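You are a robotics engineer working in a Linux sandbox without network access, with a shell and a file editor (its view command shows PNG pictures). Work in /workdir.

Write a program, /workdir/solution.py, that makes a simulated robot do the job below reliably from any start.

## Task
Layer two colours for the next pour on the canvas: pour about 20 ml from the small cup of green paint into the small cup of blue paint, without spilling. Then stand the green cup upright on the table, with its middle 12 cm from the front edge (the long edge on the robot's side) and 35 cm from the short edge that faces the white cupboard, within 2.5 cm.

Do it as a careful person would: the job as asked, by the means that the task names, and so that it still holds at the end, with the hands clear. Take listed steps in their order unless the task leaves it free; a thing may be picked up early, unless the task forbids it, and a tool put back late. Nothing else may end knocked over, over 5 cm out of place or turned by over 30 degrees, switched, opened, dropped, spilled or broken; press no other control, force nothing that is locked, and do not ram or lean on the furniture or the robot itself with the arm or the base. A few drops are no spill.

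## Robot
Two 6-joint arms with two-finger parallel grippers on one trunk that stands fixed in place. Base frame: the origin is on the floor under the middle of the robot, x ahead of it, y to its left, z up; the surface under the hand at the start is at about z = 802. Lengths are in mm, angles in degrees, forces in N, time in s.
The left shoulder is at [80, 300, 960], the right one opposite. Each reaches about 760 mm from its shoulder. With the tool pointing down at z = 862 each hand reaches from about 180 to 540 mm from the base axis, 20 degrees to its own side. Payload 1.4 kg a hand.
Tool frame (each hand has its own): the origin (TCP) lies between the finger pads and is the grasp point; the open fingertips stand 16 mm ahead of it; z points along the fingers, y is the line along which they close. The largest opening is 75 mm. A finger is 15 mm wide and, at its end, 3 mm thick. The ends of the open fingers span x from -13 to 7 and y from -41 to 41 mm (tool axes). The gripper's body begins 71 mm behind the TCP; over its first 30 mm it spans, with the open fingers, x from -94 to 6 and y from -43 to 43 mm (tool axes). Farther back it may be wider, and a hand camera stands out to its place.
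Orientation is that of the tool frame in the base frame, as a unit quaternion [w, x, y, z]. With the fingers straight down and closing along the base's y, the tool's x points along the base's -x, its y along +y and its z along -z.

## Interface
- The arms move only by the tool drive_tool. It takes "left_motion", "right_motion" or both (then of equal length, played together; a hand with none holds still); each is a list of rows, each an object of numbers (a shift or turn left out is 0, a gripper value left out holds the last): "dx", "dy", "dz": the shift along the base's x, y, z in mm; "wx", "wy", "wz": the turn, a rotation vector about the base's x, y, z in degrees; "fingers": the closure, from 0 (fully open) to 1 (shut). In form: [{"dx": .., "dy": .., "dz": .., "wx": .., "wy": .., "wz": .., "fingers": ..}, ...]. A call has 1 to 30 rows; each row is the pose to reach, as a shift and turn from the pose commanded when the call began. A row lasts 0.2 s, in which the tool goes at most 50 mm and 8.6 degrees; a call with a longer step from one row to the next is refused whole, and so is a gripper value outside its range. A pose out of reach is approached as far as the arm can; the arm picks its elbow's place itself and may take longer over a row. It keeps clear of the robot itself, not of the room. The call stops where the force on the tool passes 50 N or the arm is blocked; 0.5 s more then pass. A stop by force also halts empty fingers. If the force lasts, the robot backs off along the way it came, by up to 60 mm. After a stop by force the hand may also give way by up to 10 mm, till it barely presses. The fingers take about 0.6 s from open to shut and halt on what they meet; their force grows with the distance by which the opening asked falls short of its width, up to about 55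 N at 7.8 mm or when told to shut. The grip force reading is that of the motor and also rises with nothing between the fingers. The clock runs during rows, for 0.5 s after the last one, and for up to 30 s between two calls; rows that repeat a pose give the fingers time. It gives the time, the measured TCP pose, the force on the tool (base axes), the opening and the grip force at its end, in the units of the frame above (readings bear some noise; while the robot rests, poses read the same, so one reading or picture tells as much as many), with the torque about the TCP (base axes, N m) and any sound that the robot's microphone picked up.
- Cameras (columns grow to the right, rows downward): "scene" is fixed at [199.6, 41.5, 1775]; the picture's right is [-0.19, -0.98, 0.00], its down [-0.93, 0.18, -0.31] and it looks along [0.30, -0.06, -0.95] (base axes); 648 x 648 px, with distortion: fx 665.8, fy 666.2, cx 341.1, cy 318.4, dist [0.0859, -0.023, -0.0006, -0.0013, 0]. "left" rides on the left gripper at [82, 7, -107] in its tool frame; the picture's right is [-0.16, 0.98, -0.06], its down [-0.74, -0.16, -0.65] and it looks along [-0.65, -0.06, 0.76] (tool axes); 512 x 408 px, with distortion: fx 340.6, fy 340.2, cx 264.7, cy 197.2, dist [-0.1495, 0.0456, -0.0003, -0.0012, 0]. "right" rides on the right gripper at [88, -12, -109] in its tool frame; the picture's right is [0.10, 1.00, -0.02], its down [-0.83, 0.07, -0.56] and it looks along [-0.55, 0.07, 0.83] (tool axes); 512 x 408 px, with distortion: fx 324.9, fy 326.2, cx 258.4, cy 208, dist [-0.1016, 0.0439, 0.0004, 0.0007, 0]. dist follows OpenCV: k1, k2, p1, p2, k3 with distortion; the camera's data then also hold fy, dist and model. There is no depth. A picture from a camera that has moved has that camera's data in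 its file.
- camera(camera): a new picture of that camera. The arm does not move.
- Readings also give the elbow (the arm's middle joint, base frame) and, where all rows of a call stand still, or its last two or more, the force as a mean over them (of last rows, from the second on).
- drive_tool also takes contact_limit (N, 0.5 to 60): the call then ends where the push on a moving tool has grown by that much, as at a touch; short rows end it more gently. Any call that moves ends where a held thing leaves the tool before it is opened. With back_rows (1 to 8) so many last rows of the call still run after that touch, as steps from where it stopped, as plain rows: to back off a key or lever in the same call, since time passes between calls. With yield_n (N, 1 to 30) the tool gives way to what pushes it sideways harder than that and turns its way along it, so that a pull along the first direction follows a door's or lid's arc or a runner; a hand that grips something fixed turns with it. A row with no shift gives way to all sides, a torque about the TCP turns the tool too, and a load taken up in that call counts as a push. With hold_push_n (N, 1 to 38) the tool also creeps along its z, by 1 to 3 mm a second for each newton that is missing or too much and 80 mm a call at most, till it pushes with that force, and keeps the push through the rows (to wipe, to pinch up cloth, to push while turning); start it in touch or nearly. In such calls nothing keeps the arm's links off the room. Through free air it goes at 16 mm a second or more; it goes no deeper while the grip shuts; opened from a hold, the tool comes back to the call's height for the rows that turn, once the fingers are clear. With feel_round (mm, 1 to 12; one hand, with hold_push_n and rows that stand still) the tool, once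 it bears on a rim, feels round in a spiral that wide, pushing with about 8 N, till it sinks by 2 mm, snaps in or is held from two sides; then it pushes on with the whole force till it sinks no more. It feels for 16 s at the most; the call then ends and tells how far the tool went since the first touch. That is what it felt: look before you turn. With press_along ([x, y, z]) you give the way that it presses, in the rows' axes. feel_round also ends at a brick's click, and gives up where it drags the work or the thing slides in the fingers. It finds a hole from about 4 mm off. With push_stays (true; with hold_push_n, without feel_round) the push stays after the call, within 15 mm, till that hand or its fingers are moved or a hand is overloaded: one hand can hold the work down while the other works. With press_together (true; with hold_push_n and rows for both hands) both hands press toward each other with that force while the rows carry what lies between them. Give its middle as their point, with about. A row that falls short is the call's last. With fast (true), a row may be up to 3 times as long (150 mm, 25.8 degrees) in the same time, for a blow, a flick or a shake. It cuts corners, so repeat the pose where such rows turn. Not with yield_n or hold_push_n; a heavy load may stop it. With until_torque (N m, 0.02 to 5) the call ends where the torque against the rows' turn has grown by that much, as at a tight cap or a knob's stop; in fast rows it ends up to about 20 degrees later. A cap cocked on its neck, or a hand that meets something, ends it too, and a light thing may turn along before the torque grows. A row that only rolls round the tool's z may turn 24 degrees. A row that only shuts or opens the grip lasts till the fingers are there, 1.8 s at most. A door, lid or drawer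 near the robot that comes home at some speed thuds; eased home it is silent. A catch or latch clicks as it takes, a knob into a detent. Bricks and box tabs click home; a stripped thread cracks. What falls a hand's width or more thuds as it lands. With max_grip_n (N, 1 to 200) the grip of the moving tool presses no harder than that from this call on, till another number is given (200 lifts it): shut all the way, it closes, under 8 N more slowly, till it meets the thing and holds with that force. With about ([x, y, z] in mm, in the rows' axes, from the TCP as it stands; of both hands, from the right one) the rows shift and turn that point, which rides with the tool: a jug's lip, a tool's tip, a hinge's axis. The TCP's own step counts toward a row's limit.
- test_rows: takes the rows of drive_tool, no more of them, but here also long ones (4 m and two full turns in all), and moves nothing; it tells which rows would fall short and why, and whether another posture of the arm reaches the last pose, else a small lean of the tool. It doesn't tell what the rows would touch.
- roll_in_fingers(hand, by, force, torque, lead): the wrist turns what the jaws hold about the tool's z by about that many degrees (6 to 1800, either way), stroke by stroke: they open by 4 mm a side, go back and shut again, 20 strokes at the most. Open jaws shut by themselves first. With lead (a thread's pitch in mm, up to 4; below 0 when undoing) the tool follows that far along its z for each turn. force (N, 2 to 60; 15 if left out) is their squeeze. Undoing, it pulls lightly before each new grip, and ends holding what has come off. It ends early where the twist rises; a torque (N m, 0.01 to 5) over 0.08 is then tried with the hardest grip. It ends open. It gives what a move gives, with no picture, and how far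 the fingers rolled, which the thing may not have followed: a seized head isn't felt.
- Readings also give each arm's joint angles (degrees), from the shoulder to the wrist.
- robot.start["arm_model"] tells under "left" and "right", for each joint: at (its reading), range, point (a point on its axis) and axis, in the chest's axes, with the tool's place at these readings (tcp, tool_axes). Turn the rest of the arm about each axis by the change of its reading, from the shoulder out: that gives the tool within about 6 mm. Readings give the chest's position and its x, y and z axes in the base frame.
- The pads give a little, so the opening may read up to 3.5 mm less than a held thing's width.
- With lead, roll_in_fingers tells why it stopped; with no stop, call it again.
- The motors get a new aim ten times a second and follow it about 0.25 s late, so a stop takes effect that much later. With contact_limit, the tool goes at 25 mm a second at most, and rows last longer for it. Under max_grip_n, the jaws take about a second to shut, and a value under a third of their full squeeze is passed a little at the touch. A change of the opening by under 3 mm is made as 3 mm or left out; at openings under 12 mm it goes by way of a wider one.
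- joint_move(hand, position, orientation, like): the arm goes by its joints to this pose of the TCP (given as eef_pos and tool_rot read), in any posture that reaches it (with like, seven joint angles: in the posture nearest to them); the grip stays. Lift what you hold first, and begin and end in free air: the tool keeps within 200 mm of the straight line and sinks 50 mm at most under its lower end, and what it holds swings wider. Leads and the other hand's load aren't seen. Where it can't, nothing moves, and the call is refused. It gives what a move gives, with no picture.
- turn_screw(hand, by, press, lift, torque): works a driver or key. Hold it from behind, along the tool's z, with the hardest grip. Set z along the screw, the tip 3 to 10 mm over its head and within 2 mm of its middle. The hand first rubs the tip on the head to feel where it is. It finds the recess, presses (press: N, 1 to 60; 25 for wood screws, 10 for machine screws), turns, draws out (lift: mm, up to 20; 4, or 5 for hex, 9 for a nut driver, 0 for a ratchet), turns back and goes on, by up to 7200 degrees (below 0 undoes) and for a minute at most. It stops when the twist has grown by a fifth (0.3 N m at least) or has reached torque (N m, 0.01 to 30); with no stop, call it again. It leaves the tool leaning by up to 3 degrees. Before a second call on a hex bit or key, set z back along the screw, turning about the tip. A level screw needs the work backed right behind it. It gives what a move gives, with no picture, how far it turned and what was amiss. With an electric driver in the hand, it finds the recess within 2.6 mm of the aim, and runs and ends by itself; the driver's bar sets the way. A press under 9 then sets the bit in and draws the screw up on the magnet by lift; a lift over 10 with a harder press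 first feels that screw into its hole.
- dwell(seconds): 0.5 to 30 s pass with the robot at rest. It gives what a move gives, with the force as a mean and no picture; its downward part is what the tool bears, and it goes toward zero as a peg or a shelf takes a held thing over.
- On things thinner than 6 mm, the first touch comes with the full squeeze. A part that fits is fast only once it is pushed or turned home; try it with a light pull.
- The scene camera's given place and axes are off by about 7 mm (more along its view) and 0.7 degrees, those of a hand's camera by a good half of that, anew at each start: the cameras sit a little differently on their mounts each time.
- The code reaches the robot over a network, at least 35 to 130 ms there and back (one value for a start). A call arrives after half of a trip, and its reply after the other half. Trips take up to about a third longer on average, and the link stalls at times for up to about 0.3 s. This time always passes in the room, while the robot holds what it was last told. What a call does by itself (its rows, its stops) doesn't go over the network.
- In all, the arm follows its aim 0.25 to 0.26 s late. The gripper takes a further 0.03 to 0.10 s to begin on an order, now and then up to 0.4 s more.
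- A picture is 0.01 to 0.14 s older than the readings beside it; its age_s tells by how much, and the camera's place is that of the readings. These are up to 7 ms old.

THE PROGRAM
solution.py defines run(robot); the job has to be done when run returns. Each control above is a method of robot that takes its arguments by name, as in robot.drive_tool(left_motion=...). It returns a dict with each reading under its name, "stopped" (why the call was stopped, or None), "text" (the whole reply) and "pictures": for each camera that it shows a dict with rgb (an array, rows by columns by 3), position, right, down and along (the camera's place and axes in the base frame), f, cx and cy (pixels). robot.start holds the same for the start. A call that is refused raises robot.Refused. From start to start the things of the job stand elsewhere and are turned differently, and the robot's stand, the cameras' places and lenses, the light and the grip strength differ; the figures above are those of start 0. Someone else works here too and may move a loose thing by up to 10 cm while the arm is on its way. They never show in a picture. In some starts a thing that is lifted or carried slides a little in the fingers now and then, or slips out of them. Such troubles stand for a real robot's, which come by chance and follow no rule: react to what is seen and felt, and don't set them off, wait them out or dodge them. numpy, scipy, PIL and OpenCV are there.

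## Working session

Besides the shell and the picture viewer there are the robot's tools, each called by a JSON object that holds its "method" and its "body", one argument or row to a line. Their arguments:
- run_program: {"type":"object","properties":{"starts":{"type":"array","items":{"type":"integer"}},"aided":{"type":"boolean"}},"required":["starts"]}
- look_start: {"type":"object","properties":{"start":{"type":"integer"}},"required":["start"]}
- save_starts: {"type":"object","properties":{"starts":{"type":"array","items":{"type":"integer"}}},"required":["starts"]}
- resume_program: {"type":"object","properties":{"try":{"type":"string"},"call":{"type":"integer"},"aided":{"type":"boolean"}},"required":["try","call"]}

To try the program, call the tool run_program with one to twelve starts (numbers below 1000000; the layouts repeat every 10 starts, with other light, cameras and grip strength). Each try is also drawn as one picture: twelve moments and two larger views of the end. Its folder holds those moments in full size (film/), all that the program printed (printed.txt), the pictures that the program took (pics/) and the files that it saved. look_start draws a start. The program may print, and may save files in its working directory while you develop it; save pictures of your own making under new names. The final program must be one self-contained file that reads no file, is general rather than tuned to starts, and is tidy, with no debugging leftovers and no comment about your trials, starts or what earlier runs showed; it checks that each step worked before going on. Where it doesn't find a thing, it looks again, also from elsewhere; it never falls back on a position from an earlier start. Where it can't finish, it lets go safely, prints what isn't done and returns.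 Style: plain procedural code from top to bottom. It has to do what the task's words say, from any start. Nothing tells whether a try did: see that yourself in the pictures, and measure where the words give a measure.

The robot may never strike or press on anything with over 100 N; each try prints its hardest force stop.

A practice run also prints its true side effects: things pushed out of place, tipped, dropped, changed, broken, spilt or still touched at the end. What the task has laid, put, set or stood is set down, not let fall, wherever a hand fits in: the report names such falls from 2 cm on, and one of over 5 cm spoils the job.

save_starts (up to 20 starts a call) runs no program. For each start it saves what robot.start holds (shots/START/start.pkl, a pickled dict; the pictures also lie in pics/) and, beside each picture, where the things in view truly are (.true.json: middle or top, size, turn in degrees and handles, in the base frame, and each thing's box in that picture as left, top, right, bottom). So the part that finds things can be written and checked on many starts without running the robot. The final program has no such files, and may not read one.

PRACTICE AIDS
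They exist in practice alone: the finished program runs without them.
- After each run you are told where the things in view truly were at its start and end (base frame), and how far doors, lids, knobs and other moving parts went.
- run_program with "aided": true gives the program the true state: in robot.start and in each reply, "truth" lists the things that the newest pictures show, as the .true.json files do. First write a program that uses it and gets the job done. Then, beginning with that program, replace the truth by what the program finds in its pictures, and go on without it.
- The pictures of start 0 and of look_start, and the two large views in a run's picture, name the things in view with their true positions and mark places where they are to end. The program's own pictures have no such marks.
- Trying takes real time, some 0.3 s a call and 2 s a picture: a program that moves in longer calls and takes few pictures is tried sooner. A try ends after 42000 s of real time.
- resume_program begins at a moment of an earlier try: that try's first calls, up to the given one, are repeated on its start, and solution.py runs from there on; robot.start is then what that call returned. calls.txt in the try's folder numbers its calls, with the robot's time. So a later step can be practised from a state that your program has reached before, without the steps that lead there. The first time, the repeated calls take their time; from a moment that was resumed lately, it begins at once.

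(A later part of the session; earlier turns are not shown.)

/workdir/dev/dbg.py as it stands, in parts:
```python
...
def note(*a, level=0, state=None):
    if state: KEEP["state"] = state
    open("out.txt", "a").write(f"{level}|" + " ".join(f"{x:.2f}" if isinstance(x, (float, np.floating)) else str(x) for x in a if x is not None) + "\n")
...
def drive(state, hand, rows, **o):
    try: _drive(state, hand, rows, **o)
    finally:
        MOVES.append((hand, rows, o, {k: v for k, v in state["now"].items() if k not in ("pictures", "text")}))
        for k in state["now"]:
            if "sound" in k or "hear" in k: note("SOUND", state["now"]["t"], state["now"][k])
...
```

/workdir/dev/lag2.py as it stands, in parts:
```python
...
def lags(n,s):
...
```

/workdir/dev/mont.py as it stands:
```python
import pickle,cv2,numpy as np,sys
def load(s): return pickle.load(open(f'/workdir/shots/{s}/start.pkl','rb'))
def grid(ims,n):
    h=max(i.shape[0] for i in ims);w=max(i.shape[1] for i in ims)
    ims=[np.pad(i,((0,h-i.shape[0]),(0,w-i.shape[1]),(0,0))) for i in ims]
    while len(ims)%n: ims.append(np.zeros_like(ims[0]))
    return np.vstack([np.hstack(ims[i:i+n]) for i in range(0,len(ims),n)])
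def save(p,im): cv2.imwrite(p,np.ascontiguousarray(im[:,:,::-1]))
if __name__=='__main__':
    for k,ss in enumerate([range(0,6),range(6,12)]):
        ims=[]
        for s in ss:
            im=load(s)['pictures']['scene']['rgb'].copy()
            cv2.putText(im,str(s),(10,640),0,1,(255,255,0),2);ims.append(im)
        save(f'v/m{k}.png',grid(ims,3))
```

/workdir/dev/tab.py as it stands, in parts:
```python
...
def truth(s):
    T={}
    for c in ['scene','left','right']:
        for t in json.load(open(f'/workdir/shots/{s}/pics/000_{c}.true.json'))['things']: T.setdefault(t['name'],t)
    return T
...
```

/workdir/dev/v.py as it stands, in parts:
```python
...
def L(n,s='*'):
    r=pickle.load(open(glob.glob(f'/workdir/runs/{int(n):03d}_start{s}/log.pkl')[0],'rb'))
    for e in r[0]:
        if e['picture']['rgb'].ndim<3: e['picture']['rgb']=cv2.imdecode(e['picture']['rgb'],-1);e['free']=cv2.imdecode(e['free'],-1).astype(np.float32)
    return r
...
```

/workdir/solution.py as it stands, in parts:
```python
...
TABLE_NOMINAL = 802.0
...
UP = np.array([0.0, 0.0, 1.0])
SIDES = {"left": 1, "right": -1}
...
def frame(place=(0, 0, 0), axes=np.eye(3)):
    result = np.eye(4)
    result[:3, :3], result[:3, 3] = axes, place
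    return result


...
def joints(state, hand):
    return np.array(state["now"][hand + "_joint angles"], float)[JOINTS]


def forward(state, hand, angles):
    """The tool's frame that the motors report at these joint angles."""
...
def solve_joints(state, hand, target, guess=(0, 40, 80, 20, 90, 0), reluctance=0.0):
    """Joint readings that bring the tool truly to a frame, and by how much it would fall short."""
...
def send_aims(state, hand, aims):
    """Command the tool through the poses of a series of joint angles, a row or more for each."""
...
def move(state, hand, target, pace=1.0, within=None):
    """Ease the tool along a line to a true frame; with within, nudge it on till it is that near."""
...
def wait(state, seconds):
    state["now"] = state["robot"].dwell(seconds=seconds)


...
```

```bash
cd /workdir && grep -v '^2|' runs/012_start1/out.txt | cut -c1-220 | head -150
```

```text
0|STEP get_ready 0.00
0|mount left 4 [-3.6 -1.8  4.4 -0.  -0.   0. ] 2.18
0|mount right 4 [-3.1 -1.5 -0.9 -0.1 -0.  -0. ] 0.79
1|  overview 3 {'blue': array([498.6, 111.8, 802.7]), 'green': array([741.3,   3.3, 802.7])}
1|  overview 4 {'blue': array([498.6, 111.8, 802.7]), 'green': array([741.3,   3.3, 802.7])}
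1|  sight left 5 blue -
1|  sight left 5 green [18.6  6.  30.9] [-4.8  0.5] 1.00 1.00
1|    level 22.50 [ 0.4 -0.8] 1.70 1.58
1|  errors left [ 0.2  0.8  1.1  2.  -0.7  0.2  2.9 -3.6 -1.1]
1|  overview 6 {'blue': array([498.4, 111.4, 802.7])}
1|  sight left 7 blue -
1|  sight left 7 green [-2.1  1.  -3. ] [0.2 0.6] 0.96 0.96
1|    level 22.12 [ 0.1 -0.2] 1.36 1.11
1|  errors left [ 0.4  0.4  0.9  2.7 -0.1  0.1  5.6 -6.3 -2. ]
1|  overview 8 {'blue': array([498.7, 111.5, 802.7]), 'green': array([741.3,   3.3, 802.7])}
1|  sight left 9 blue [-8.8  5.4 -3.3] [-1.3  0.9] 0.98 0.98
1|  sight left 9 green [-9.4  4.7  1.5] [0.4 1.3] 0.92 0.92
1|    level 22.38 [0.3 0.1] 1.39 1.26
1|  errors left [  0.2   2.   -1.7   4.3   0.    0.    7.6 -10.3  -0.3]
1|  overview 10 {'blue': array([498.6, 111.8, 802.7]), 'green': array([741.3,   3.5, 802.7])}
1|  sight right 11 blue -
1|  sight right 11 green [ 2.  32.9 18.5] [-1.2 -1.9] 0.96 0.96
1|    level 21.75 [-0.5  0.4] 1.35 1.26
1|  errors right [-0.6  0.1  0.6  1.4  2.   0.2  0.3 -7.5 -1.2]
1|  overview 12 {'blue': array([498.5, 112.3, 802.7])}
1|  sight right 13 blue -
1|  sight right 13 green [-1.4  2.6  0.3] [-1.5 -1.1] 0.97 0.97
1|    level 23.25 [ 0.1 -0.3] 1.29 1.17
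1|  errors right [-0.8  0.1  0.5  2.3  1.7 -0.4  4.9 -7.7  2.1]
1|  overview 14 {'green': array([741.3,   3.3, 802.7])}
1|  sight right 15 blue [2.8 4.2 3.4] [ 0.7 -0.5] 0.96 0.96
1|  sight right 15 green [-0.2  2.5  1.7] [-0.3 -0.6] 1.00 0.74
1|  errors right [ -0.4   0.1  -0.3   2.9   1.7  -0.3   5.3 -14.4  -3.1]
0|STEP measure_goal 48.30
1|  overview 16 {'blue': array([498.6, 111.8, 802.7]), 'green': array([741.3,   3.4, 802.7])}
1|  overview 18 {'blue': array([498.7, 111.8, 802.7]), 'green': array([741.3,   3.3, 802.7])}
1|  sight right 19 blue [ 2.5 -1.8 -4.5] [0.3 0.1] 1.00 0.44
1|  sight right 19 green [-3.  -7.1 -0.9] [0.  0.4] 0.97 0.97
1|    level 23.50 [-0. -0.] 1.00 0.97
1|  errors right [ -0.5   0.4  -0.2   2.4   1.1  -0.8   4.2 -16.   -1.3]
1|  edge 20 [-162.5  508.5 -377.5  509.4]
1|  overview 21 {'blue': array([498.6, 111.8, 802.7]), 'green': array([741.3,   3.3, 802.7])}
1|  sight right 22 blue -
1|  sight right 22 green -
1|  errors right [ -0.5   0.5  -0.3   2.4   1.1  -0.8   4.6 -16.6  -0.6]
1|  edge 23 [ -77.8  515.4 -370.2  518.3]
1|  overview 24 {'blue': array([498.6, 111.8, 802.7]), 'green': array([741.3,   3.3, 802.7])}
1|  sight right 25 blue -
1|  sight right 25 green -
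1|  errors right [ -0.4   1.3  -1.7   3.5   1.9  -1.1   3.3 -12.5   2.4]
1|  edge 26 [-102.8  522.1 -237.2  522. ]
0|short [519.5 519.1 519.9 520.3 520.4 520.6] [ -0.4   1.4  -1.9   3.9   1.9  -0.9   4.4 -11.7   3.4]
0|goal [ 426.3 -174.2  802.7]
0|STEP pour 60.50
1|  overview 27 {'blue': array([498.7, 111.8, 802.7]), 'green': array([741.3,   3.3, 802.7])}
0|plan ('left', -1, 9) cost 8.00 room 15.12 [27.7 72.9 34.6  7.  97.8 -5.1]
1|  overview 28 {'blue': array([498.6, 111.8, 802.7])}
1|  sight left 29 blue -
1|  sight left 29 green [ 5.1 -1.7 -1.3] [-0.1  0.1] 0.96 0.96
1|    level 22.75 [0.7 0.4] 1.78 1.27
1|  errors left [ 0.3  2.3 -1.9  4.   0.   0.1  3.  -7.8  1.1]
1|  down [-2.7  0.5  1. ] [ 0.1  0.1 -0.1] ('TRUE', [742.0, 23.0, 826.0], 0, [799.0, 852.0])
0|SETBACK the fingers missed the cup's wall
0|STEP pour 92.30
1|  overview 30 {'blue': array([498.6, 111.8, 802.7]), 'green': array([741.1,   3.2, 802.7])}
0|plan ('left', -1, 9) cost 8.00 room 15.12 [27.7 76.9 26.3 11.5 97.8 -5.2]
1|  overview 31 {'blue': array([498.6, 111.8, 802.7])}
1|  sight left 32 blue -
1|  sight left 32 green [ 3.9 -0.5 -1.3] [-0.3  0.3] 0.96 0.96
1|    level 22.25 [-0.3  0.1] 1.76 1.39
1|  errors left [ 0.4  2.4 -2.2  4.   0.1  0.2  1.1 -7.1  1.2]
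1|  down [-2.3  2.8  0. ] [-0.2 -0.1  0.3] ('TRUE', [742.0, 23.0, 826.0], 0, [799.0, 852.0])
1|  hold 33 3.30 [-6.5  2.  -0.1] [ 4.1  5.5 -0. ] 0.75 at [723.8  15.1 819.7] 6.04 ('TRUE', [724.0, 31.0, 842.0], 9, [809.0, 875.0])
0|carry 69.28 to [603.8  -4.9 802.7]
0|SETBACK stopped in row 10 (left hand): the held thing left the tool; the commanded pose is now the measured one
0|STEP pour 132.00
1|  overview 34 {'blue': array([498.6, 111.8, 802.7]), 'green': array([689. , -61.2, 802.7])}
0|plan ('right', -1, 18) cost 0.67 room 45.03 [18.5 72.  29.5 29.4 87.5 11.9]
1|  overview 35 {'blue': array([498.6, 111.8, 802.7])}
1|  sight right 36 blue -
1|  sight right 36 green [ 7.  -4.1  6.1] [0.5 0.6] 0.99 0.92
1|    level 21.50 [-0.2  0.3] 1.13 1.02
1|  errors right [-0.2  1.9 -2.5  3.9  2.4 -0.7  0.1 -9.8  1.9]
1|  down [-2.2 -1.2  0.6] [ 0.2 -0.6  0.1] ('TRUE', [690.0, -42.0, 826.0], 0, [799.0, 852.0])
1|  hold 37 6.90 [ 1.5 -4.2  7.4] [ 0.1 -1.7  0. ] 0.85 at [689.7 -69.4 819.2] 1.89 ('TRUE', [682.0, -47.0, 841.0], 2, [813.0, 868.0])
1|    level 22.38 [ 0.4 -0. ] 1.77 1.14
1|  overview 38 {'blue': array([498.6, 111.8, 802.7])}
0|carry 22.00 to [565.7  40.4 802.7]
1|  hold 39 6.90 [0.  0.3 0. ] [-0.1  0.8 -0. ] 0.91 at [566.7  42.8 830.3] 0.51 ('TRUE', [569.0, 55.0, 856.0], 1, [829.0, 883.0])
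1|    level 22.12 [-0.  -0.2] 2.04 1.20
0|levels [22.5 22.1 22.4 21.8 23.2 22.8 22.2 21.5 22.4 22.1] 53.22
1|  hold 40 6.90 [ 0.6  0.5 -0.4] [ 0.7 -0.3 -0. ] 0.85 at [541.2  67.1 881.6] 34.81 ('TRUE', [533.0, 89.0, 900.0], 35, [850.0, 950.0])
1|  overview 41 {}
1|  sight right 42 blue [-2.   5.4  1.3] [-0.2  0.2] 1.00 0.33
1|  errors right [ -0.3   1.7  -2.1   3.8   2.3  -0.7   1.5 -10.2   2. ]
0|tipped 43 asked 56.52 got 56.25 keep 33.72 ('TRUE', [529.0, 94.0, 899.0], 56, [843.0, 954.0])
1|  hold 44 6.60 [-0.9 -0.8  0.6] [-1.   0.1  0. ] 0.88 at [565.1  38.5 826.2] 1.44 ('TRUE', [565.0, 55.0, 851.0], 1, [825.0, 878.0])
1|    level 14.12 [-0.3 -0.3] 1.79 1.12
1|  hold 45 6.60 [ 0.4  0.1 -0.1] [ 0.  -0.3  0. ] 0.95 at [564.8  38.9 832.6] 0.94 ('TRUE', [565.0, 55.0, 857.0], 0, [831.0, 884.0])
1|    level 14.00 [-0.3 -0.2] 1.79 1.09
1|  hold 46 6.60 [-0.2  0.3 -0.2] [ 0.5  0.3 -0. ] 0.88 at [565.8  38.4 843. ] 0.68 ('TRUE', [566.0, 55.0, 867.0], 0, [841.0, 894.0])
1|    level 14.75 [-0. -0.] 1.74 1.14
0|levels [14.1 14.  14.8] 31.40
0|POURED 21.82
0|STEP stand_at_goal 215.60
0|carry 22.00 to [ 426.3 -174.2  802.7]
1|  hold 47 6.60 [-0.4 -0.6  0.4] [-0.8  0.   0. ] 0.85 at [ 425.  -175.8  827.8] 1.14 ('TRUE', [424.0, -159.0, 849.0], 1, [822.0, 877.0])
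1|    level 14.25 [-0.  -0.2] 1.85 1.08
1|  lower 4 [ 4.4  1.7 -0.5] [-0.5, -0.5, 4.0]
1|  rest 48 [4.2 1.7 0. ] ('TRUE', [430.0, -156.0, 827.0], 3, [798.0, 855.0])
1|  overview 49 {'blue': array([498.7, 111.6, 802.7])}
1|  sight right 50 blue [ 0.3  2.  -1.9] [ 0.8 -0.1] 0.92 0.88
1|  sight right 50 green [1.8 3.2 3.1] [0.7 0.9] 1.00 0.96
1|    level 14.88 [ 0.3 -0.2] 1.27 0.98
1|  errors right [ -0.1   0.9  -0.9   3.2   2.4  -0.6   3.  -12.5   1.1]
1|  overview 51 {'blue': array([498.7, 111.7, 802.7]), 'green': array([ 429.1, -171.8,  802.7])}
0|PLACED [2.8 2.4 0. ]
0|DEVBLUE 52
1|  overview 52 {'green': array([ 429.1, -171.8,  802.7])}
1|  sight left 53 blue [-6.2  1.1  1.3] [-1.   0.4] 0.99 0.99
1|  sight left 53 green -
1|  errors left [ 0.4  2.6 -2.9  4.7  0.   0.1  5.6 -6.8 -1.1]
1|  overview 54 {'green': array([ 429.1, -171.8,  802.7])}
1|  sight left 55 blue [-4.1 -1.2 -0.8] [0.3 0.4] 0.98 0.98
1|  sight left 55 green -
1|  errors left [ 0.7  2.7 -3.1  5.   0.3  0.2  7.3 -5.8 -1. ]
0|END 252.70 56 89
```

```bash
cd /workdir && grep -v '^2|' runs/012_start7/out.txt | cut -c1-200 | grep -E 'edge|short|STEP|SETB|errors right' | head -60; for s in 1 4 9; do grep -E 'edge|short' runs/012_start$s/out.txt; done;  grep -E 'edge|short' runs/011_start0/out.txt; ls runs/012_start1 runs/012_start1/film
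```

```text
0|STEP get_ready 0.00
1|  errors right [-0.3  0.2  0.5  1.4  0.7  0.4  1.1 -4.3 -0.4]
1|  errors right [-0.7  1.3 -0.6  1.6 -0.4  0.1 -2.1 -9.1 -0.8]
1|  errors right [-0.6  0.7 -0.3  2.3 -0.3 -0.1  4.2 -9.2 -2. ]
0|STEP measure_goal 49.00
1|  errors right [ -0.5   1.1  -0.2   1.5  -0.3   0.1   2.3 -11.4  -0.1]
1|  edge 20 [-309.7  469.3 -390.3  458.4]
1|  errors right [-0.9  0.5  0.   1.8 -0.7  0.1  2.2 -8.2 -3.1]
1|  edge 23 [-129.4  514.7 -374.6  516.7]
1|  errors right [-0.9  3.6 -5.9  8.   1.4  0.8  7.6  8.8 11.1]
1|  edge 26 [-137.8  514.  -262.2  515. ]
0|short [499.9 487.2 531.  526.1 511.8 512.8] [-0.8  4.5 -8.2 10.3  2.   1.   9.8 13.  12.3]
0|SETBACK the table's short edge was not seen
0|STEP measure_goal 62.20
1|  errors right [ -0.5   1.3  -0.5   1.9  -0.3   0.    3.9 -11.5   1.6]
1|  edge 31 [-313.4  471.1 -390.6  460.7]
1|  errors right [-0.8  0.7 -0.2  2.  -0.6  0.   3.5 -8.8 -1.7]
1|  edge 34 [-129.4  516.2 -374.6  517. ]
1|  errors right [-1.1  3.6 -4.9  5.8  1.1 -0.2  1.   4.9 10.9]
1|  edge 37 [-145.8  521.8 -270.2  521.7]
0|short [501.3 489.6 534.2 529.  516.3 516.7] [ -1.1   5.  -10.   11.    2.2   0.3   4.   14.8   7.4]
0|SETBACK the table's short edge was not seen
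0|STEP measure_goal 75.40
1|  errors right [ -0.4   1.4  -0.6   2.   -0.3  -0.    4.7 -11.9   2.4]
1|  edge 42 [-317.   471.6 -391.   460.9]
1|  errors right [-0.7  0.8 -0.3  2.1 -0.6  0.   4.2 -9.3 -1.1]
1|  edge 45 [-129.4  516.7 -374.6  516.8]
1|  errors right [-1.1  3.2 -4.4  5.5  0.9 -0.2  1.7  3.6  9.3]
1|  edge 48 [-137.8  521.1 -262.2  520.6]
0|short [498.1 486.6 531.9 527.4 514.5 514.8] [-1.1  4.4 -9.6 11.   2.   0.4  5.3 14.   5. ]
0|SETBACK the table's short edge was not seen
0|STEP measure_goal 88.70
1|  errors right [ -0.4   1.4  -0.7   2.1  -0.3  -0.1   5.5 -12.3   2.8]
1|  edge 53 [-317.   472.2 -391.   461.6]
1|  errors right [-0.7  0.9 -0.4  2.2 -0.5 -0.   4.9 -9.7 -0.5]
1|  edge 56 [-129.4  517.4 -374.6  517.1]
1|  errors right [-1.   2.9 -4.1  5.4  0.7 -0.2  2.9  2.3  7.8]
1|  edge 59 [-137.8  520.8 -262.2  520.4]
0|short [496.  484.8 530.8 526.7 513.6 514. ] [-1.1  4.  -9.3 10.9  1.8  0.5  7.2 12.3  2.9]
0|SETBACK the table's short edge was not seen
1|  edge 20 [-162.5  508.5 -377.5  509.4]
1|  edge 23 [ -77.8  515.4 -370.2  518.3]
1|  edge 26 [-102.8  522.1 -237.2  522. ]
0|short [519.5 519.1 519.9 520.3 520.4 520.6] [ -0.4   1.4  -1.9   3.9   1.9  -0.9   4.4 -11.7   3.4]
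1|  edge 20 [-177.2  445.5 -378.8  442.2]
1|  edge 23 [ -50.   448.8 -218.   449.9]
1|  edge 26 [ -99.9  452.  -372.1  452.8]
0|short [451.2 448.8 451.5 451.7 451.6 452. ] [ -0.5   0.8  -1.6  -2.2  -1.   -2.2 -15.    0.5   3.1]
1|  edge 20 [-232.4  513.9 -383.6  514.9]
1|  edge 23 [-122.   521.8 -374.   522.1]
1|  edge 26 [-140.9  525.9 -255.1  525.2]
0|short [523.8 523.5 525.7 525.1 525.1 524.6] [-0.7  1.4 -0.8  3.5  2.1 -2.1 11.6 -4.9  4.3]
1|  edge 20 front
1|  edge 20 short [-313.4  499.8 -390.6  500.8]
1|  edge 23 front
1|  edge 23 short [-122.   505.2 -374.   506.9]
1|  edge 26 front
1|  edge 26 short [-150.6  509.  -325.4  510.4]
0|short [507.3 507.4 508.9 509.2 508.3 509.6] front [] [ 0.6  0.5 -0.   1.   3.5  1.3 -3.1 -1.9  6.9]
runs/012_start1:
calls.txt
film
film.png
log.pkl
out.txt
pics
printed.txt
solution.py

runs/012_start1/film:
00_0s.png
01_19s.png
02_37s.png
03_48s.png
04_58s.png
05_73s.png
06_106s.png
07_131s.png
08_154s.png
09_183s.png
10_242s.png
11_253s.png
```

```bash
cd /workdir && cat > dev/e1.py <<'E'
import sys;sys.path.insert(0,'dev')
from v import *
ims=[]
for n,s in ((12,7),(12,1),(12,4)):
    log=L(n,s)[0]
    for i in (20,23,26): ims.append(cv2.resize(log[i]['picture']['rgb'][::-1,::-1],None,fx=.8,fy=.8))
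save('v/l.png',grid(ims,3))
E
python3 dev/e1.py
```

```text
(no output)
```

View /workdir/v/l.png

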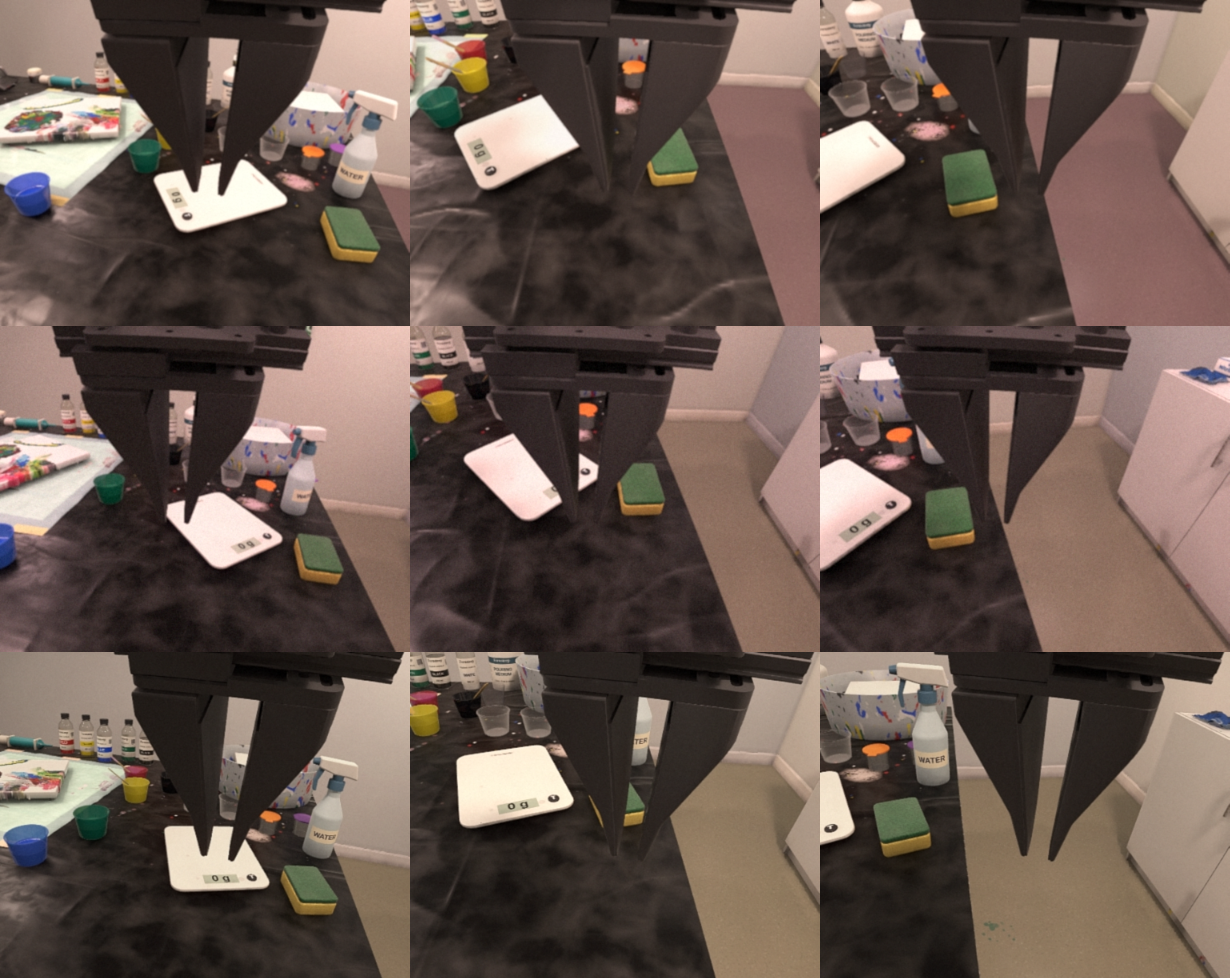

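```bash
cd /workdir && cat > dev/e2.py <<'E'
import sys;sys.path.insert(0,'dev')
from v import *;from tab import truth
T=truth(0);print(T['green paint cup']);print(list(T))
for n in ('green paint cup','blue paint cup'):
    S=np.array([truth(s)[n]['size'] for s in range(100)]);print(n,S.mean(0),S.std(0),S.min(0),S.max(0))
for s in (0,1,4,7,9): print(s,truth(s)['green paint cup']['size'],truth(s)['blue paint cup']['size'])
print(load(0)['arm_model']['left']['point'])
E
python3 dev/e2.py; for s in 1 4 9; do grep -E 'hold|down|plan' runs/012_start$s/out.txt | cut -c1-170; echo; done
```

```text
{'name': 'green paint cup', 'centre': [702.0, -57.0, 828.0], 'size': [70.0, 70.0, 52.0], 'yaw': -149.0, 'tilt': 0, 'foot_top_z': [802.0, 854.0], 'box': [326, 169, 373, 221]}
['green paint cup', 'blue paint cup', 'painting table', 'sponge', 'scale tare button', 'scale', 'spray bottle trigger', 'water spray bottle', 'orange pot lid', 'orange-lidded pot', 'clear mixing cup']
green paint cup [70. 70. 52.] [0. 0. 0.] [70. 70. 52.] [70. 70. 52.]
blue paint cup [70. 70. 52.] [0. 0. 0.] [70. 70. 52.] [70. 70. 52.]
0 [70.0, 70.0, 52.0] [70.0, 70.0, 52.0]
1 [70.0, 70.0, 52.0] [70.0, 70.0, 52.0]
4 [70.0, 70.0, 52.0] [70.0, 70.0, 52.0]
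7 [70.0, 70.0, 52.0] [70.0, 70.0, 52.0]
9 [70.0, 70.0, 52.0] [70.0, 70.0, 52.0]
[[60.0, 300.0, -40.9], [80.0, 299.9, 0.0], [80.0, 299.9, 0.0], [197.5, 299.3, 236.4], [440.0, 298.0, 166.8], [480.0, 297.8, 93.1], [440.8, 297.8, 57.5]]
0|plan ('left', -1, 9) cost 8.00 room 15.12 [27.7 72.9 34.6  7.  97.8 -5.1]
1|  down [-2.7  0.5  1. ] [ 0.1  0.1 -0.1] ('TRUE', [742.0, 23.0, 826.0], 0, [799.0, 852.0])
0|plan ('left', -1, 9) cost 8.00 room 15.12 [27.7 76.9 26.3 11.5 97.8 -5.2]
1|  down [-2.3  2.8  0. ] [-0.2 -0.1  0.3] ('TRUE', [742.0, 23.0, 826.0], 0, [799.0, 852.0])
1|  hold 33 3.30 [-6.5  2.  -0.1] [ 4.1  5.5 -0. ] 0.75 at [723.8  15.1 819.7] 6.04 ('TRUE', [724.0, 31.0, 842.0], 9, [809.0, 875.0])
0|plan ('right', -1, 18) cost 0.67 room 45.03 [18.5 72.  29.5 29.4 87.5 11.9]
1|  down [-2.2 -1.2  0.6] [ 0.2 -0.6  0.1] ('TRUE', [690.0, -42.0, 826.0], 0, [799.0, 852.0])
1|  hold 37 6.90 [ 1.5 -4.2  7.4] [ 0.1 -1.7  0. ] 0.85 at [689.7 -69.4 819.2] 1.89 ('TRUE', [682.0, -47.0, 841.0], 2, [813.0, 868.0])
1|  hold 39 6.90 [0.  0.3 0. ] [-0.1  0.8 -0. ] 0.91 at [566.7  42.8 830.3] 0.51 ('TRUE', [569.0, 55.0, 856.0], 1, [829.0, 883.0])
1|  hold 40 6.90 [ 0.6  0.5 -0.4] [ 0.7 -0.3 -0. ] 0.85 at [541.2  67.1 881.6] 34.81 ('TRUE', [533.0, 89.0, 900.0], 35, [850.0, 950.0])
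1|  hold 44 6.60 [-0.9 -0.8  0.6] [-1.   0.1  0. ] 0.88 at [565.1  38.5 826.2] 1.44 ('TRUE', [565.0, 55.0, 851.0], 1, [825.0, 878.0])
1|  hold 45 6.60 [ 0.4  0.1 -0.1] [ 0.  -0.3  0. ] 0.95 at [564.8  38.9 832.6] 0.94 ('TRUE', [565.0, 55.0, 857.0], 0, [831.0, 884.0])
1|  hold 46 6.60 [-0.2  0.3 -0.2] [ 0.5  0.3 -0. ] 0.88 at [565.8  38.4 843. ] 0.68 ('TRUE', [566.0, 55.0, 867.0], 0, [841.0, 894.0])
1|  hold 47 6.60 [-0.4 -0.6  0.4] [-0.8  0.   0. ] 0.85 at [ 425.  -175.8  827.8] 1.14 ('TRUE', [424.0, -159.0, 849.0], 1, [822.0, 877.0])

0|plan ('left', 1, 18) cost 3.00 room 48.06 [ 19.4  70.4  31.1  39.8 115.2  41.7]
1|  down [-0.3  1.8 -5.8] [ 0.3 -0.  -0.1] ('TRUE', [696.0, 99.0, 826.0], 0, [800.0, 853.0])
1|  hold 30 4.20 [ 2.9 -0.1 -5.3] [-1.4  1.2  0. ] 0.89 at [700.3 101.6 817.1] 2.11 ('TRUE', [701.0, 98.0, 843.0], 2, [815.0, 870.0])
1|  hold 32 4.20 [0.5 0.1 0.1] [ 0.4  0.6 -0. ] 0.89 at [596.9 240.8 878.2] 0.62 ('TRUE', [598.0, 237.0, 903.0], 1, [877.0, 930.0])
1|  hold 33 4.20 [ 0.3 -0.2 -0.2] [-0.8 -0.6  0. ] 0.82 at [585.3 206.4 881.3] 33.70 ('TRUE', [581.0, 192.0, 903.0], 34, [854.0, 952.0])
1|  hold 37 3.90 [-0.4 -0.   0.3] [ 0.4  0.5 -0. ] 0.83 at [594.  241.1 874. ] 0.78 ('TRUE', [595.0, 237.0, 901.0], 1, [874.0, 928.0])
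1|  hold 38 3.90 [-0.   0.1  0. ] [-0.   0.1  0. ] 0.82 at [594.9 240.4 882.3] 0.75 ('TRUE', [596.0, 237.0, 908.0], 1, [881.0, 935.0])
1|  hold 39 3.90 [-0.1 -0.1  0. ] [0.2 0.  0. ] 0.79 at [594.3 241.3 888.4] 1.11 ('TRUE', [596.0, 237.0, 913.0], 1, [886.0, 941.0])
1|  hold 40 3.90 [-0.   0.1 -0. ] [ 0.1 -0.2 -0. ] 0.90 at [461.2 -91.2 872.5] 0.00 ('TRUE', [463.0, -89.0, 897.0], 1, [870.0, 924.0])

0|plan ('right', 1, 9) cost 8.00 room 17.42 [27.  72.9 34.6  7.6 97.1 -2.3]
1|  down [ 0.4 -1.  -1.9] [-0.1 -0.  -0.3] ('TRUE', [745.0, -25.0, 835.0], 0, [809.0, 861.0])
1|  hold 30 2.70 [ 1.3 -0.4 -1.6] [-1.9 -0.6 -0. ] 0.93 at [742.4 -47.3 826.1] 2.23 ('TRUE', [730.0, -33.0, 851.0], 2, [823.0, 878.0])
1|  hold 31 2.00 [-0.6  1.8 -2.8] [2.3 1.3 0. ] 0.97 at [600.4 -26.2 825.9] 2.92 ('TRUE', [593.0, -11.0, 850.0], 3, [821.0, 879.0])
0|plan ('right', -1, 18) cost 0.00 room 46.79 [22.4 48.2 72.9  9.7 78.5  4.2]
1|  down [0.8 0.7 0.2] [ 0.1 -0.1  0.1] ('TRUE', [596.0, -10.0, 835.0], 0, [809.0, 861.0])
1|  hold 36 4.80 [-0.8 -1.8 -0.1] [1.8 3.  0. ] 0.77 at [606.2 -27.4 827.1] 3.29 ('TRUE', [601.0, -9.0, 851.0], 1, [824.0, 878.0])
1|  hold 38 4.40 [ 6.2  0.2 -1.2] [-1.5 -4.4 -0. ] 0.91 at [559.8  43.2 830.1] 4.89 ('TRUE', [551.0, 55.0, 855.0], 6, [825.0, 886.0])
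1|  hold 39 4.40 [ 0.1  0.1 -0.1] [ 0.2 -0.3  0. ] 0.86 at [531.4  65.2 885.5] 37.72 ('TRUE', [512.0, 89.0, 905.0], 37, [863.0, 947.0])
1|  hold 45 4.10 [ 6.3  0.8 -1.6] [ 0.5 -5.2 -0. ] 0.82 at [558.6  42.8 828.7] 5.04 ('TRUE', [548.0, 57.0, 855.0], 7, [825.0, 885.0])
1|  hold 46 4.10 [-0.4 -0.2  0.3] [-0.4  0.3 -0. ] 0.81 at [558.5  42.  835.2] 4.51 ('TRUE', [548.0, 57.0, 860.0], 6, [830.0, 891.0])
1|  hold 47 4.10 [ 0.3  0.1 -0.2] [ 0.3 -0.3  0. ] 0.82 at [558.7  42.7 842.2] 4.73 ('TRUE', [548.0, 57.0, 867.0], 6, [836.0, 897.0])
1|  hold 48 4.10 [-0.7 -0.3  0.3] [-0.3 -0.2 -0. ] 0.87 at [ 432.7 -188.6  831.3] 0.63 ('TRUE', [428.0, -173.0, 855.0], 2, [827.0, 882.0])
```

```bash
cd /workdir; git status 2>/dev/null | head -1; for s in 4 1; do grep -B9 -A5 -E ' down' runs/012_start$s/out.txt | grep -E 'nudge|down' | cut -c1-110; echo; done; cat dev/lag2.py; for s in 1 4 9; do grep -c nudge runs/012_start$s/out.txt; done
```

```text
2|      nudge [ 3.2 -0.4  3.4] [-0.2 -0.9  0.3]
2|      nudge [-4.9  0.7 -5.2] [0.3 1.1 0.1]
2|      nudge [ 2.6  1.1 -0.8] [ 0.  -0.1 -0.3]
2|      nudge [ 4.3 -0.8  3.2] [-0.4 -0.8  0.1]
2|      nudge [-2.3 -0.5 -7.9] [0.7 1.1 0.1]
2|      nudge [ 5.6 -1.4  4. ] [-0.4 -0.9 -0.1]
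2|      nudge [-3.3 -0.  -6.3] [0.3 1.3 0.3]
2|      nudge [ 4.6 -0.4  8.5] [-0.2 -0.9 -0.1]
1|  down [-0.3  1.8 -5.8] [ 0.3 -0.  -0.1] ('TRUE', [696.0, 99.0, 826.0], 0, [800.0, 853.0])
2|      nudge [ 2.5 -0.9  5.4] [-0.3 -0.8 -0. ]
2|      nudge [1.1 0.5 8.4] [-0.3 -0.5  0. ]
2|      nudge [ 0.1  0.3 -8.5] [0.1 0.2 0.1]
2|      nudge [-0.7 -0.6  0.7] [ 0.2  0.2 -0.1]

2|      nudge [-1.   0.8 -1.1] [0.4 0.2 0. ]
2|      nudge [-2.1 -0.3  1.5] [-0.   0.3 -0.3]
2|      nudge [ 0.6  3.2 -6. ] [0.2 0.4 0.2]
2|      nudge [ 0.2 -0.6  2.8] [ 0.1  0.1 -0. ]
2|      nudge [ 1.7  0.  -1.2] [-0.1 -0.2  0.1]
1|  down [-2.7  0.5  1. ] [ 0.1  0.1 -0.1] ('TRUE', [742.0, 23.0, 826.0], 0, [799.0, 852.0])
2|      nudge [-1.1  1.4 -3.4] [ 0.2  0.4 -0.2]
2|      nudge [1.5 0.8 2.4] [-0.2 -0.1  0.3]
2|      nudge [ 0.1 -1.6 -0.2] [ 0.1 -0.2 -0.3]
1|  down [-2.3  2.8  0. ] [-0.2 -0.1  0.3] ('TRUE', [742.0, 23.0, 826.0], 0, [799.0, 852.0])
2|      nudge [ 2.7 -1.3  8.2] [-0.6 -1.3 -0.1]
2|      nudge [1.2 0.7 1.2] [-0.1  0.1  0.1]
2|      nudge [ 1.2 -2.7  3.4] [ 0.1 -0.1 -0.5]
2|      nudge [2.6 0.4 8.9] [ 0.3 -1.  -0. ]
2|      nudge [ -1.5  -0.3 -13.2] [-0.2  1.3  0. ]
2|      nudge [-0.7  0.3 -1.1] [-0.1  0.2 -0.1]
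1|  down [-2.2 -1.2  0.6] [ 0.2 -0.6  0.1] ('TRUE', [690.0, -42.0, 826.0], 0, [799.0, 852.0])
2|      nudge [  1.8   0.  -12.2] [ 0.2  0.1 -0. ]
2|      nudge [1.6 0.7 9.7] [ 0.2 -0.8  0.2]
2|      nudge [0.7 0.2 0.9] [ 0.  -0.1 -0. ]

import sys;sys.path.insert(0,'dev')
from v import *
globals().update(src())
def lags(n,s):
    log,st,MV=L(n,s)[:3];R=[]
    for h in SIDES:
        state={'start':st,'now':st};q=joints(state,h);C=forward(state,h,q);qc0=q
        for hand,rows,o,r in MV:
            if hand!=h: continue
            if r['stopped'] or any('reach' in k for k in r): break
            w=rows[-1];C=frame(C[:3,3]+[w.get(k,0) for k in ('dx','dy','dz')],rot([w.get(k,0) for k in ('wx','wy','wz')])@C[:3,:3])
            state['now']=r;q1=joints(state,h)
            qc=least_squares(lambda a:((forward(state,h,a)-C)*[200,200,200,1]).ravel(),q1).x
            R.append(dict(h=h,t=r['t'],n=len(rows),q=q1,dq=q1-q,dc=qc-qc0,lag=qc-q1,dz=C[2,3]-forward(state,h,q1)[2,3],fk=forward(state,h,q1)[:3,3]-r[h+'_eef_pos']));q=q1;qc0=qc
    return R
if __name__=='__main__':
    for r in lags(11,0):
        if 62<r['t']<100 or 152<r['t']<172: print(r['t'],r['n'],r['q'][1:4],'dc',r['dc'][1:4],'dq',r['dq'][1:4],'lag',r['lag'][1:4],'%.1f'%r['dz'])
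    ims=[]
    for n,s in ((11,0),(11,9),(6,3)):
        R=lags(n,s)
        for j in range(6):
            im=np.full((240,250,3),255,np.uint8);im[::40]=200;im[120]=0;im[:,125]=0;im[:,0]=0;im[0]=0
            for r in R: cv2.circle(im,(int(125+22*np.arcsinh(r['dq'][j]*2)),int(120-40*r['lag'][j])),2,(255,0,0) if r['q'][2]<50 else (0,0,255),-1)
            ims.append(im)
    save('v/l.png',grid(ims,6))
31
29
32
```

```bash
cd /workdir && cat > dev/e3.py <<'E'
from lag2 import *
np.set_printoptions(precision=2)
for s,a,b in ((4,66,112),(1,140,175)):
    print('start',s)
    for r in lags(12,s):
        if a<r['t']<b: print(r['h'][0],r['t'],r['n'],np.round(r['q'][1:3]),'dc',r['dc'][1:4],'dq',r['dq'][1:4],'lag',r['lag'][1:4],'%.1f'%r['dz'])
E
cd dev && cd .. && python3 -c "
import sys;sys.path.insert(0,'dev');exec(open('dev/e3.py').read())"
```

```text
start 4
l 67.2 3 [-13. 111.] dc [0. 0. 0.] dq [0. 0. 0.] lag [-0.3   0.38  0.32] -1.1
l 71.7 19 [62. 25.] dc [ 75.43 -87.27   4.69] dq [ 74.9 -86.    4.6] lag [ 0.23 -0.89  0.41] 2.5
l 74.0 8 [66. 24.] dc [ 4.48 -0.39 -2.03] dq [ 4.3 -1.5 -1.3] lag [ 0.42  0.22 -0.32] -5.1
l 77.1 3 [66. 24.] dc [ 0. -0.  0.] dq [ 0.3 -0.1 -0.2] lag [ 0.12  0.32 -0.12] -2.9
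l 79.5 9 [69. 26.] dc [  3.78   1.65 -13.11] dq [  3.3   2.3 -12.9] lag [ 0.6  -0.33 -0.33] -3.4
l 80.7 3 [71. 22.] dc [-0.11 -0.93 -0.55] dq [ 1.6 -4.1  0.4] lag [-1.11  2.85 -1.28] -3.4
l 82.0 3 [68. 27.] dc [-2.42  3.59 -0.71] dq [-2.5  5.3 -1.3] lag [-1.03  1.14 -0.69] 5.3
l 84.0 7 [73. 26.] dc [ 4.31 -0.4  -2.75] dq [ 4.3 -1.4 -2.5] lag [-1.02  2.14 -0.94] -1.0
l 85.2 3 [70. 32.] dc [-3.35  4.78 -2.48] dq [-2.9  6.6 -3. ] lag [-1.47  0.32 -0.42] 14.6
l 86.5 3 [69. 32.] dc [ 0.06 -0.99 -0.59] dq [-0.7 -0.2 -1.2] lag [-0.71 -0.47  0.19] 10.5
l 87.7 3 [69. 34.] dc [1.4  1.19 0.75] dq [0.2 1.3 0.8] lag [ 0.49 -0.58  0.14] -1.5
l 88.9 3 [70. 32.] dc [ 0.14 -1.11 -1.31] dq [ 0.2 -1.6 -1.1] lag [ 0.43 -0.09 -0.08] -3.9
l 90.1 3 [70. 33.] dc [0.5  1.09 1.21] dq [0.5 1.2 0.8] lag [ 0.42 -0.2   0.33] -3.9
l 91.3 3 [70. 33.] dc [-1.02 -1.38 -0.8 ] dq [ 0.1 -0.3 -0.9] lag [-0.7  -1.28  0.43] 15.2
l 94.5 3 [70. 32.] dc [-0.  0. -0.] dq [-0.5 -1.   0.5] lag [-0.2  -0.28 -0.07] 4.3
l 96.4 6 [70. 28.] dc [ 1.75 -5.63  5.2 ] dq [ 0.8 -4.4  4.4] lag [ 0.75 -1.51  0.73] 0.2
l 97.6 3 [71. 27.] dc [-0.65 -0.43 -0.84] dq [ 0.6 -0.4 -0.4] lag [-0.5  -1.54  0.29] 15.0
l 98.8 3 [71. 24.] dc [-1.41 -0.63  0.96] dq [ 0.  -3.5  2.7] lag [-1.91  1.32 -1.45] 15.4
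l 100.1 3 [70. 27.] dc [ 0.52  2.04 -1.74] dq [-0.8  3.7 -2.9] lag [-0.59 -0.33 -0.29] 9.5
l 103.2 10 [66. 20.] dc [-5.26 -2.9   6.39] dq [-3.9 -7.4  8.7] lag [-1.95  4.16 -2.61] 0.1
l 104.4 3 [65. 29.] dc [-0.85  5.51 -3.23] dq [-1.   9.2 -5. ] lag [-1.8   0.47 -0.83] 18.3
l 105.6 3 [65. 25.] dc [-0.91 -2.35  1.02] dq [-0.8 -3.9  1.7] lag [-1.91  2.02 -1.51] 10.8
l 106.8 3 [64. 31.] dc [1.38 1.29 0.01] dq [-0.4  5.5 -1.8] lag [-0.13 -2.19  0.3 ] 15.3
l 108.0 3 [62. 30.] dc [-1.68 -2.19 -0.92] dq [-1.9 -0.6 -1.6] lag [ 0.09 -3.78  0.98] 22.2
l 109.3 3 [62. 31.] dc [1.38 1.22 1.13] dq [0.  1.1 1.2] lag [ 1.46 -3.66  0.91] 6.1
start 1
r 143.8 18 [63. 21.] dc [ 78.66 -91.46   1.23] dq [ 80.1 -94.1   2.9] lag [-1.53  3.11 -2.33] 1.3
r 145.6 6 [64. 28.] dc [ 2.97  4.   -4.89] dq [ 0.9  6.7 -6.5] lag [ 0.54  0.41 -0.71] -6.8
r 148.5 3 [66. 25.] dc [ 0. -0.  0.] dq [ 1.9 -3.1  1.8] lag [-1.36  3.51 -2.51] -2.8
r 151.7 13 [70. 26.] dc [  5.06  -1.38 -14.85] dq [  3.9   1.5 -16.7] lag [-0.21  0.63 -0.66] -0.3
r 153.7 7 [73. 24.] dc [ 3.1  -2.16 -1.15] dq [ 3.1 -2.2 -0.9] lag [-0.21  0.68 -0.92] 0.1
r 155.5 6 [74. 25.] dc [ 0.83  1.34 -0.95] dq [ 1.4  1.  -0.8] lag [-0.78  1.02 -1.07] 4.5
r 156.7 3 [71. 27.] dc [-1.93 -0.95 -0.27] dq [-2.9  2.1 -1.5] lag [ 0.19 -2.03  0.16] 11.9
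r 157.9 3 [74. 25.] dc [ 2.04  1.57 -0.3 ] dq [ 2.4 -2.7  1.4] lag [-0.18  2.24 -1.53] -9.7
r 161.0 3 [74. 26.] dc [ 0. -0. -0.] dq [ 0.   1.8 -1.2] lag [-0.18  0.44 -0.33] -0.3
r 162.8 6 [72. 24.] dc [-2.47 -2.15  2.85] dq [-1.6 -3.   4.3] lag [-1.04  1.29 -1.78] 7.7
r 164.1 3 [73. 26.] dc [ 1.8   2.13 -2.28] dq [ 1.   2.5 -2.6] lag [-0.25  0.92 -1.47] 0.3
r 165.3 3 [72. 26.] dc [-1.65 -1.36  0.84] dq [-0.9  0.2  0. ] lag [-1.   -0.64 -0.62] 17.7
r 167.0 4 [72. 25.] dc [-0.31 -1.2   2.34] dq [-0.5 -1.2  2.3] lag [-0.8  -0.64 -0.58] 15.1
r 172.7 25 [56. 55.] dc [-15.72  30.57 -10.  ] dq [-15.3  29.9  -9.9] lag [-1.22  0.03 -0.68] 14.6
r 173.9 3 [56. 54.] dc [-0.13 -1.01 -1.06] dq [-0.3 -1.  -0.2] lag [-1.05  0.02 -1.54] 15.1
```

```bash
cd /workdir && cat > dev/x1.py <<'E'


def run(robot):
    start = robot.start
    state = {"robot": robot, "start": start, "now": start, "table": TABLE_NOMINAL, "cups": {}, "levels": [], "grip": None,
             "errors": {}, "sightings": {}, "edges": {}, "aims": {}, "leads": {}, "mounts": {}}
    for hand in SIDES:
        state["errors"][hand], state["aims"][hand], state["leads"][hand] = np.zeros(9), joints(state, hand), np.zeros(6)
    h = "left"
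    def show(tag):
        q = joints(state, h)
        note(tag, state["now"]["t"], q[1:4], forward(state, h, q)[[0, 2], 3] - forward(state, h, state["aims"][h])[[0, 2], 3])
    for q in ([0, 55, 26, 30, 90, 0], [0, 50, 45, 20, 90, 0], [0, 35, 75, 10, 90, 0]):
        q = np.array(q, float)
        move(state, h, forward(state, h, q)); send_aims(state, h, [q]); show("arrive")
        for i in range(3): wait(state, 1.5); show("dwell")
        for i in range(6): drive(state, h, [{"dx": 0.0}] * 3); show("still3")
        for i in range(3): drive(state, h, [{"dx": 0.0}] * 15); show("still15")
        for i in range(4): drive(state, h, [{"fingers": 0.3 + 0.4 * (i % 2)}] * 3); show("fingers")
        for i in range(3): drive(state, "right", [{"dx": 0.0}] * 3); show("other")
        for dz in (30, -30, 30, -30):
            tgt = solve_joints(state, h, frame(UP * dz) @ forward(state, h, state["aims"][h]), state["aims"][h])[0]
            send_aims(state, h, np.linspace(state["aims"][h], tgt, 9)[1:]); show(f"dz{dz}")
            wait(state, 1); show("  dwell1"); wait(state, 5); show("  dwell5")
E
cat src/[a-z]_*.py dev/dbg.py dev/x1.py > solution.py
```

```text
(no output)
```

{"method": "run_program", "body": {
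  "starts": [4],
  "aided": true
}}

```text
start 4: the program ran to its end; ended at 230 s after 99 calls; force stops 0; side effects: none; picture: runs/013_start4/film.png
truly, at the start (base frame, mm): green paint cup middle [696.0, 99.0, 826.0], turned -23.0 degrees; blue paint cup middle [568.0, 147.0, 826.0], turned -140.0 degrees; painting table middle [809.0, 433.0, 400.0], turned -86.0 degrees; scale tare button middle [648.0, -245.0, 819.0], slid to -0.0 (shut 0.0, open 2.0); sponge middle [657.0, -341.0, 816.0]; scale middle [703.0, -158.0, 809.0], turned -65.0 degrees; spray bottle trigger middle [823.0, -332.0, 967.0], turned to -0.0 degrees (shut 0.0, open 20.0); water spray bottle middle [826.0, -361.0, 905.0], turned -83.0 degrees
truly, at the end (base frame, mm): green paint cup middle [696.0, 99.0, 826.0], turned -23.0 degrees; blue paint cup middle [568.0, 147.0, 826.0], turned -140.0 degrees; painting table middle [809.0, 433.0, 400.0], turned -86.0 degrees; scale tare button middle [648.0, -245.0, 819.0], slid to -0.0 (shut 0.0, open 2.0); sponge middle [657.0, -341.0, 816.0]; wet canvas middle [847.0, 481.0, 817.0], turned -60.0 degrees; yellow-tipped stir stick middle [893.0, 123.0, 849.0], turned 137.0 degrees; scale middle [703.0, -158.0, 809.0], turned -65.0 degrees; yellow paint cup middle [912.0, 107.0, 826.0], turned -92.0 degrees; red-tipped stir stick middle [1000.0, 178.0, 848.0], turned 124.0 degrees; red paint cup middle [1013.0, 158.0, 826.0], turned -82.0 degrees; spray bottle trigger middle [823.0, -332.0, 967.0], turned to -0.0 degrees (shut 0.0, open 20.0); water spray bottle middle [826.0, -361.0, 905.0], turned -83.0 degrees
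truly, parts that move: scale tare button slides from 0 (shut) to 2 (open) mm: -0 at the start, -0 to -0 on the way, -0 at the end; spray bottle trigger turns from 0 (shut) to 20 (open) degrees: -0 at the start, -0 to -0 on the way, -0 at the end
```

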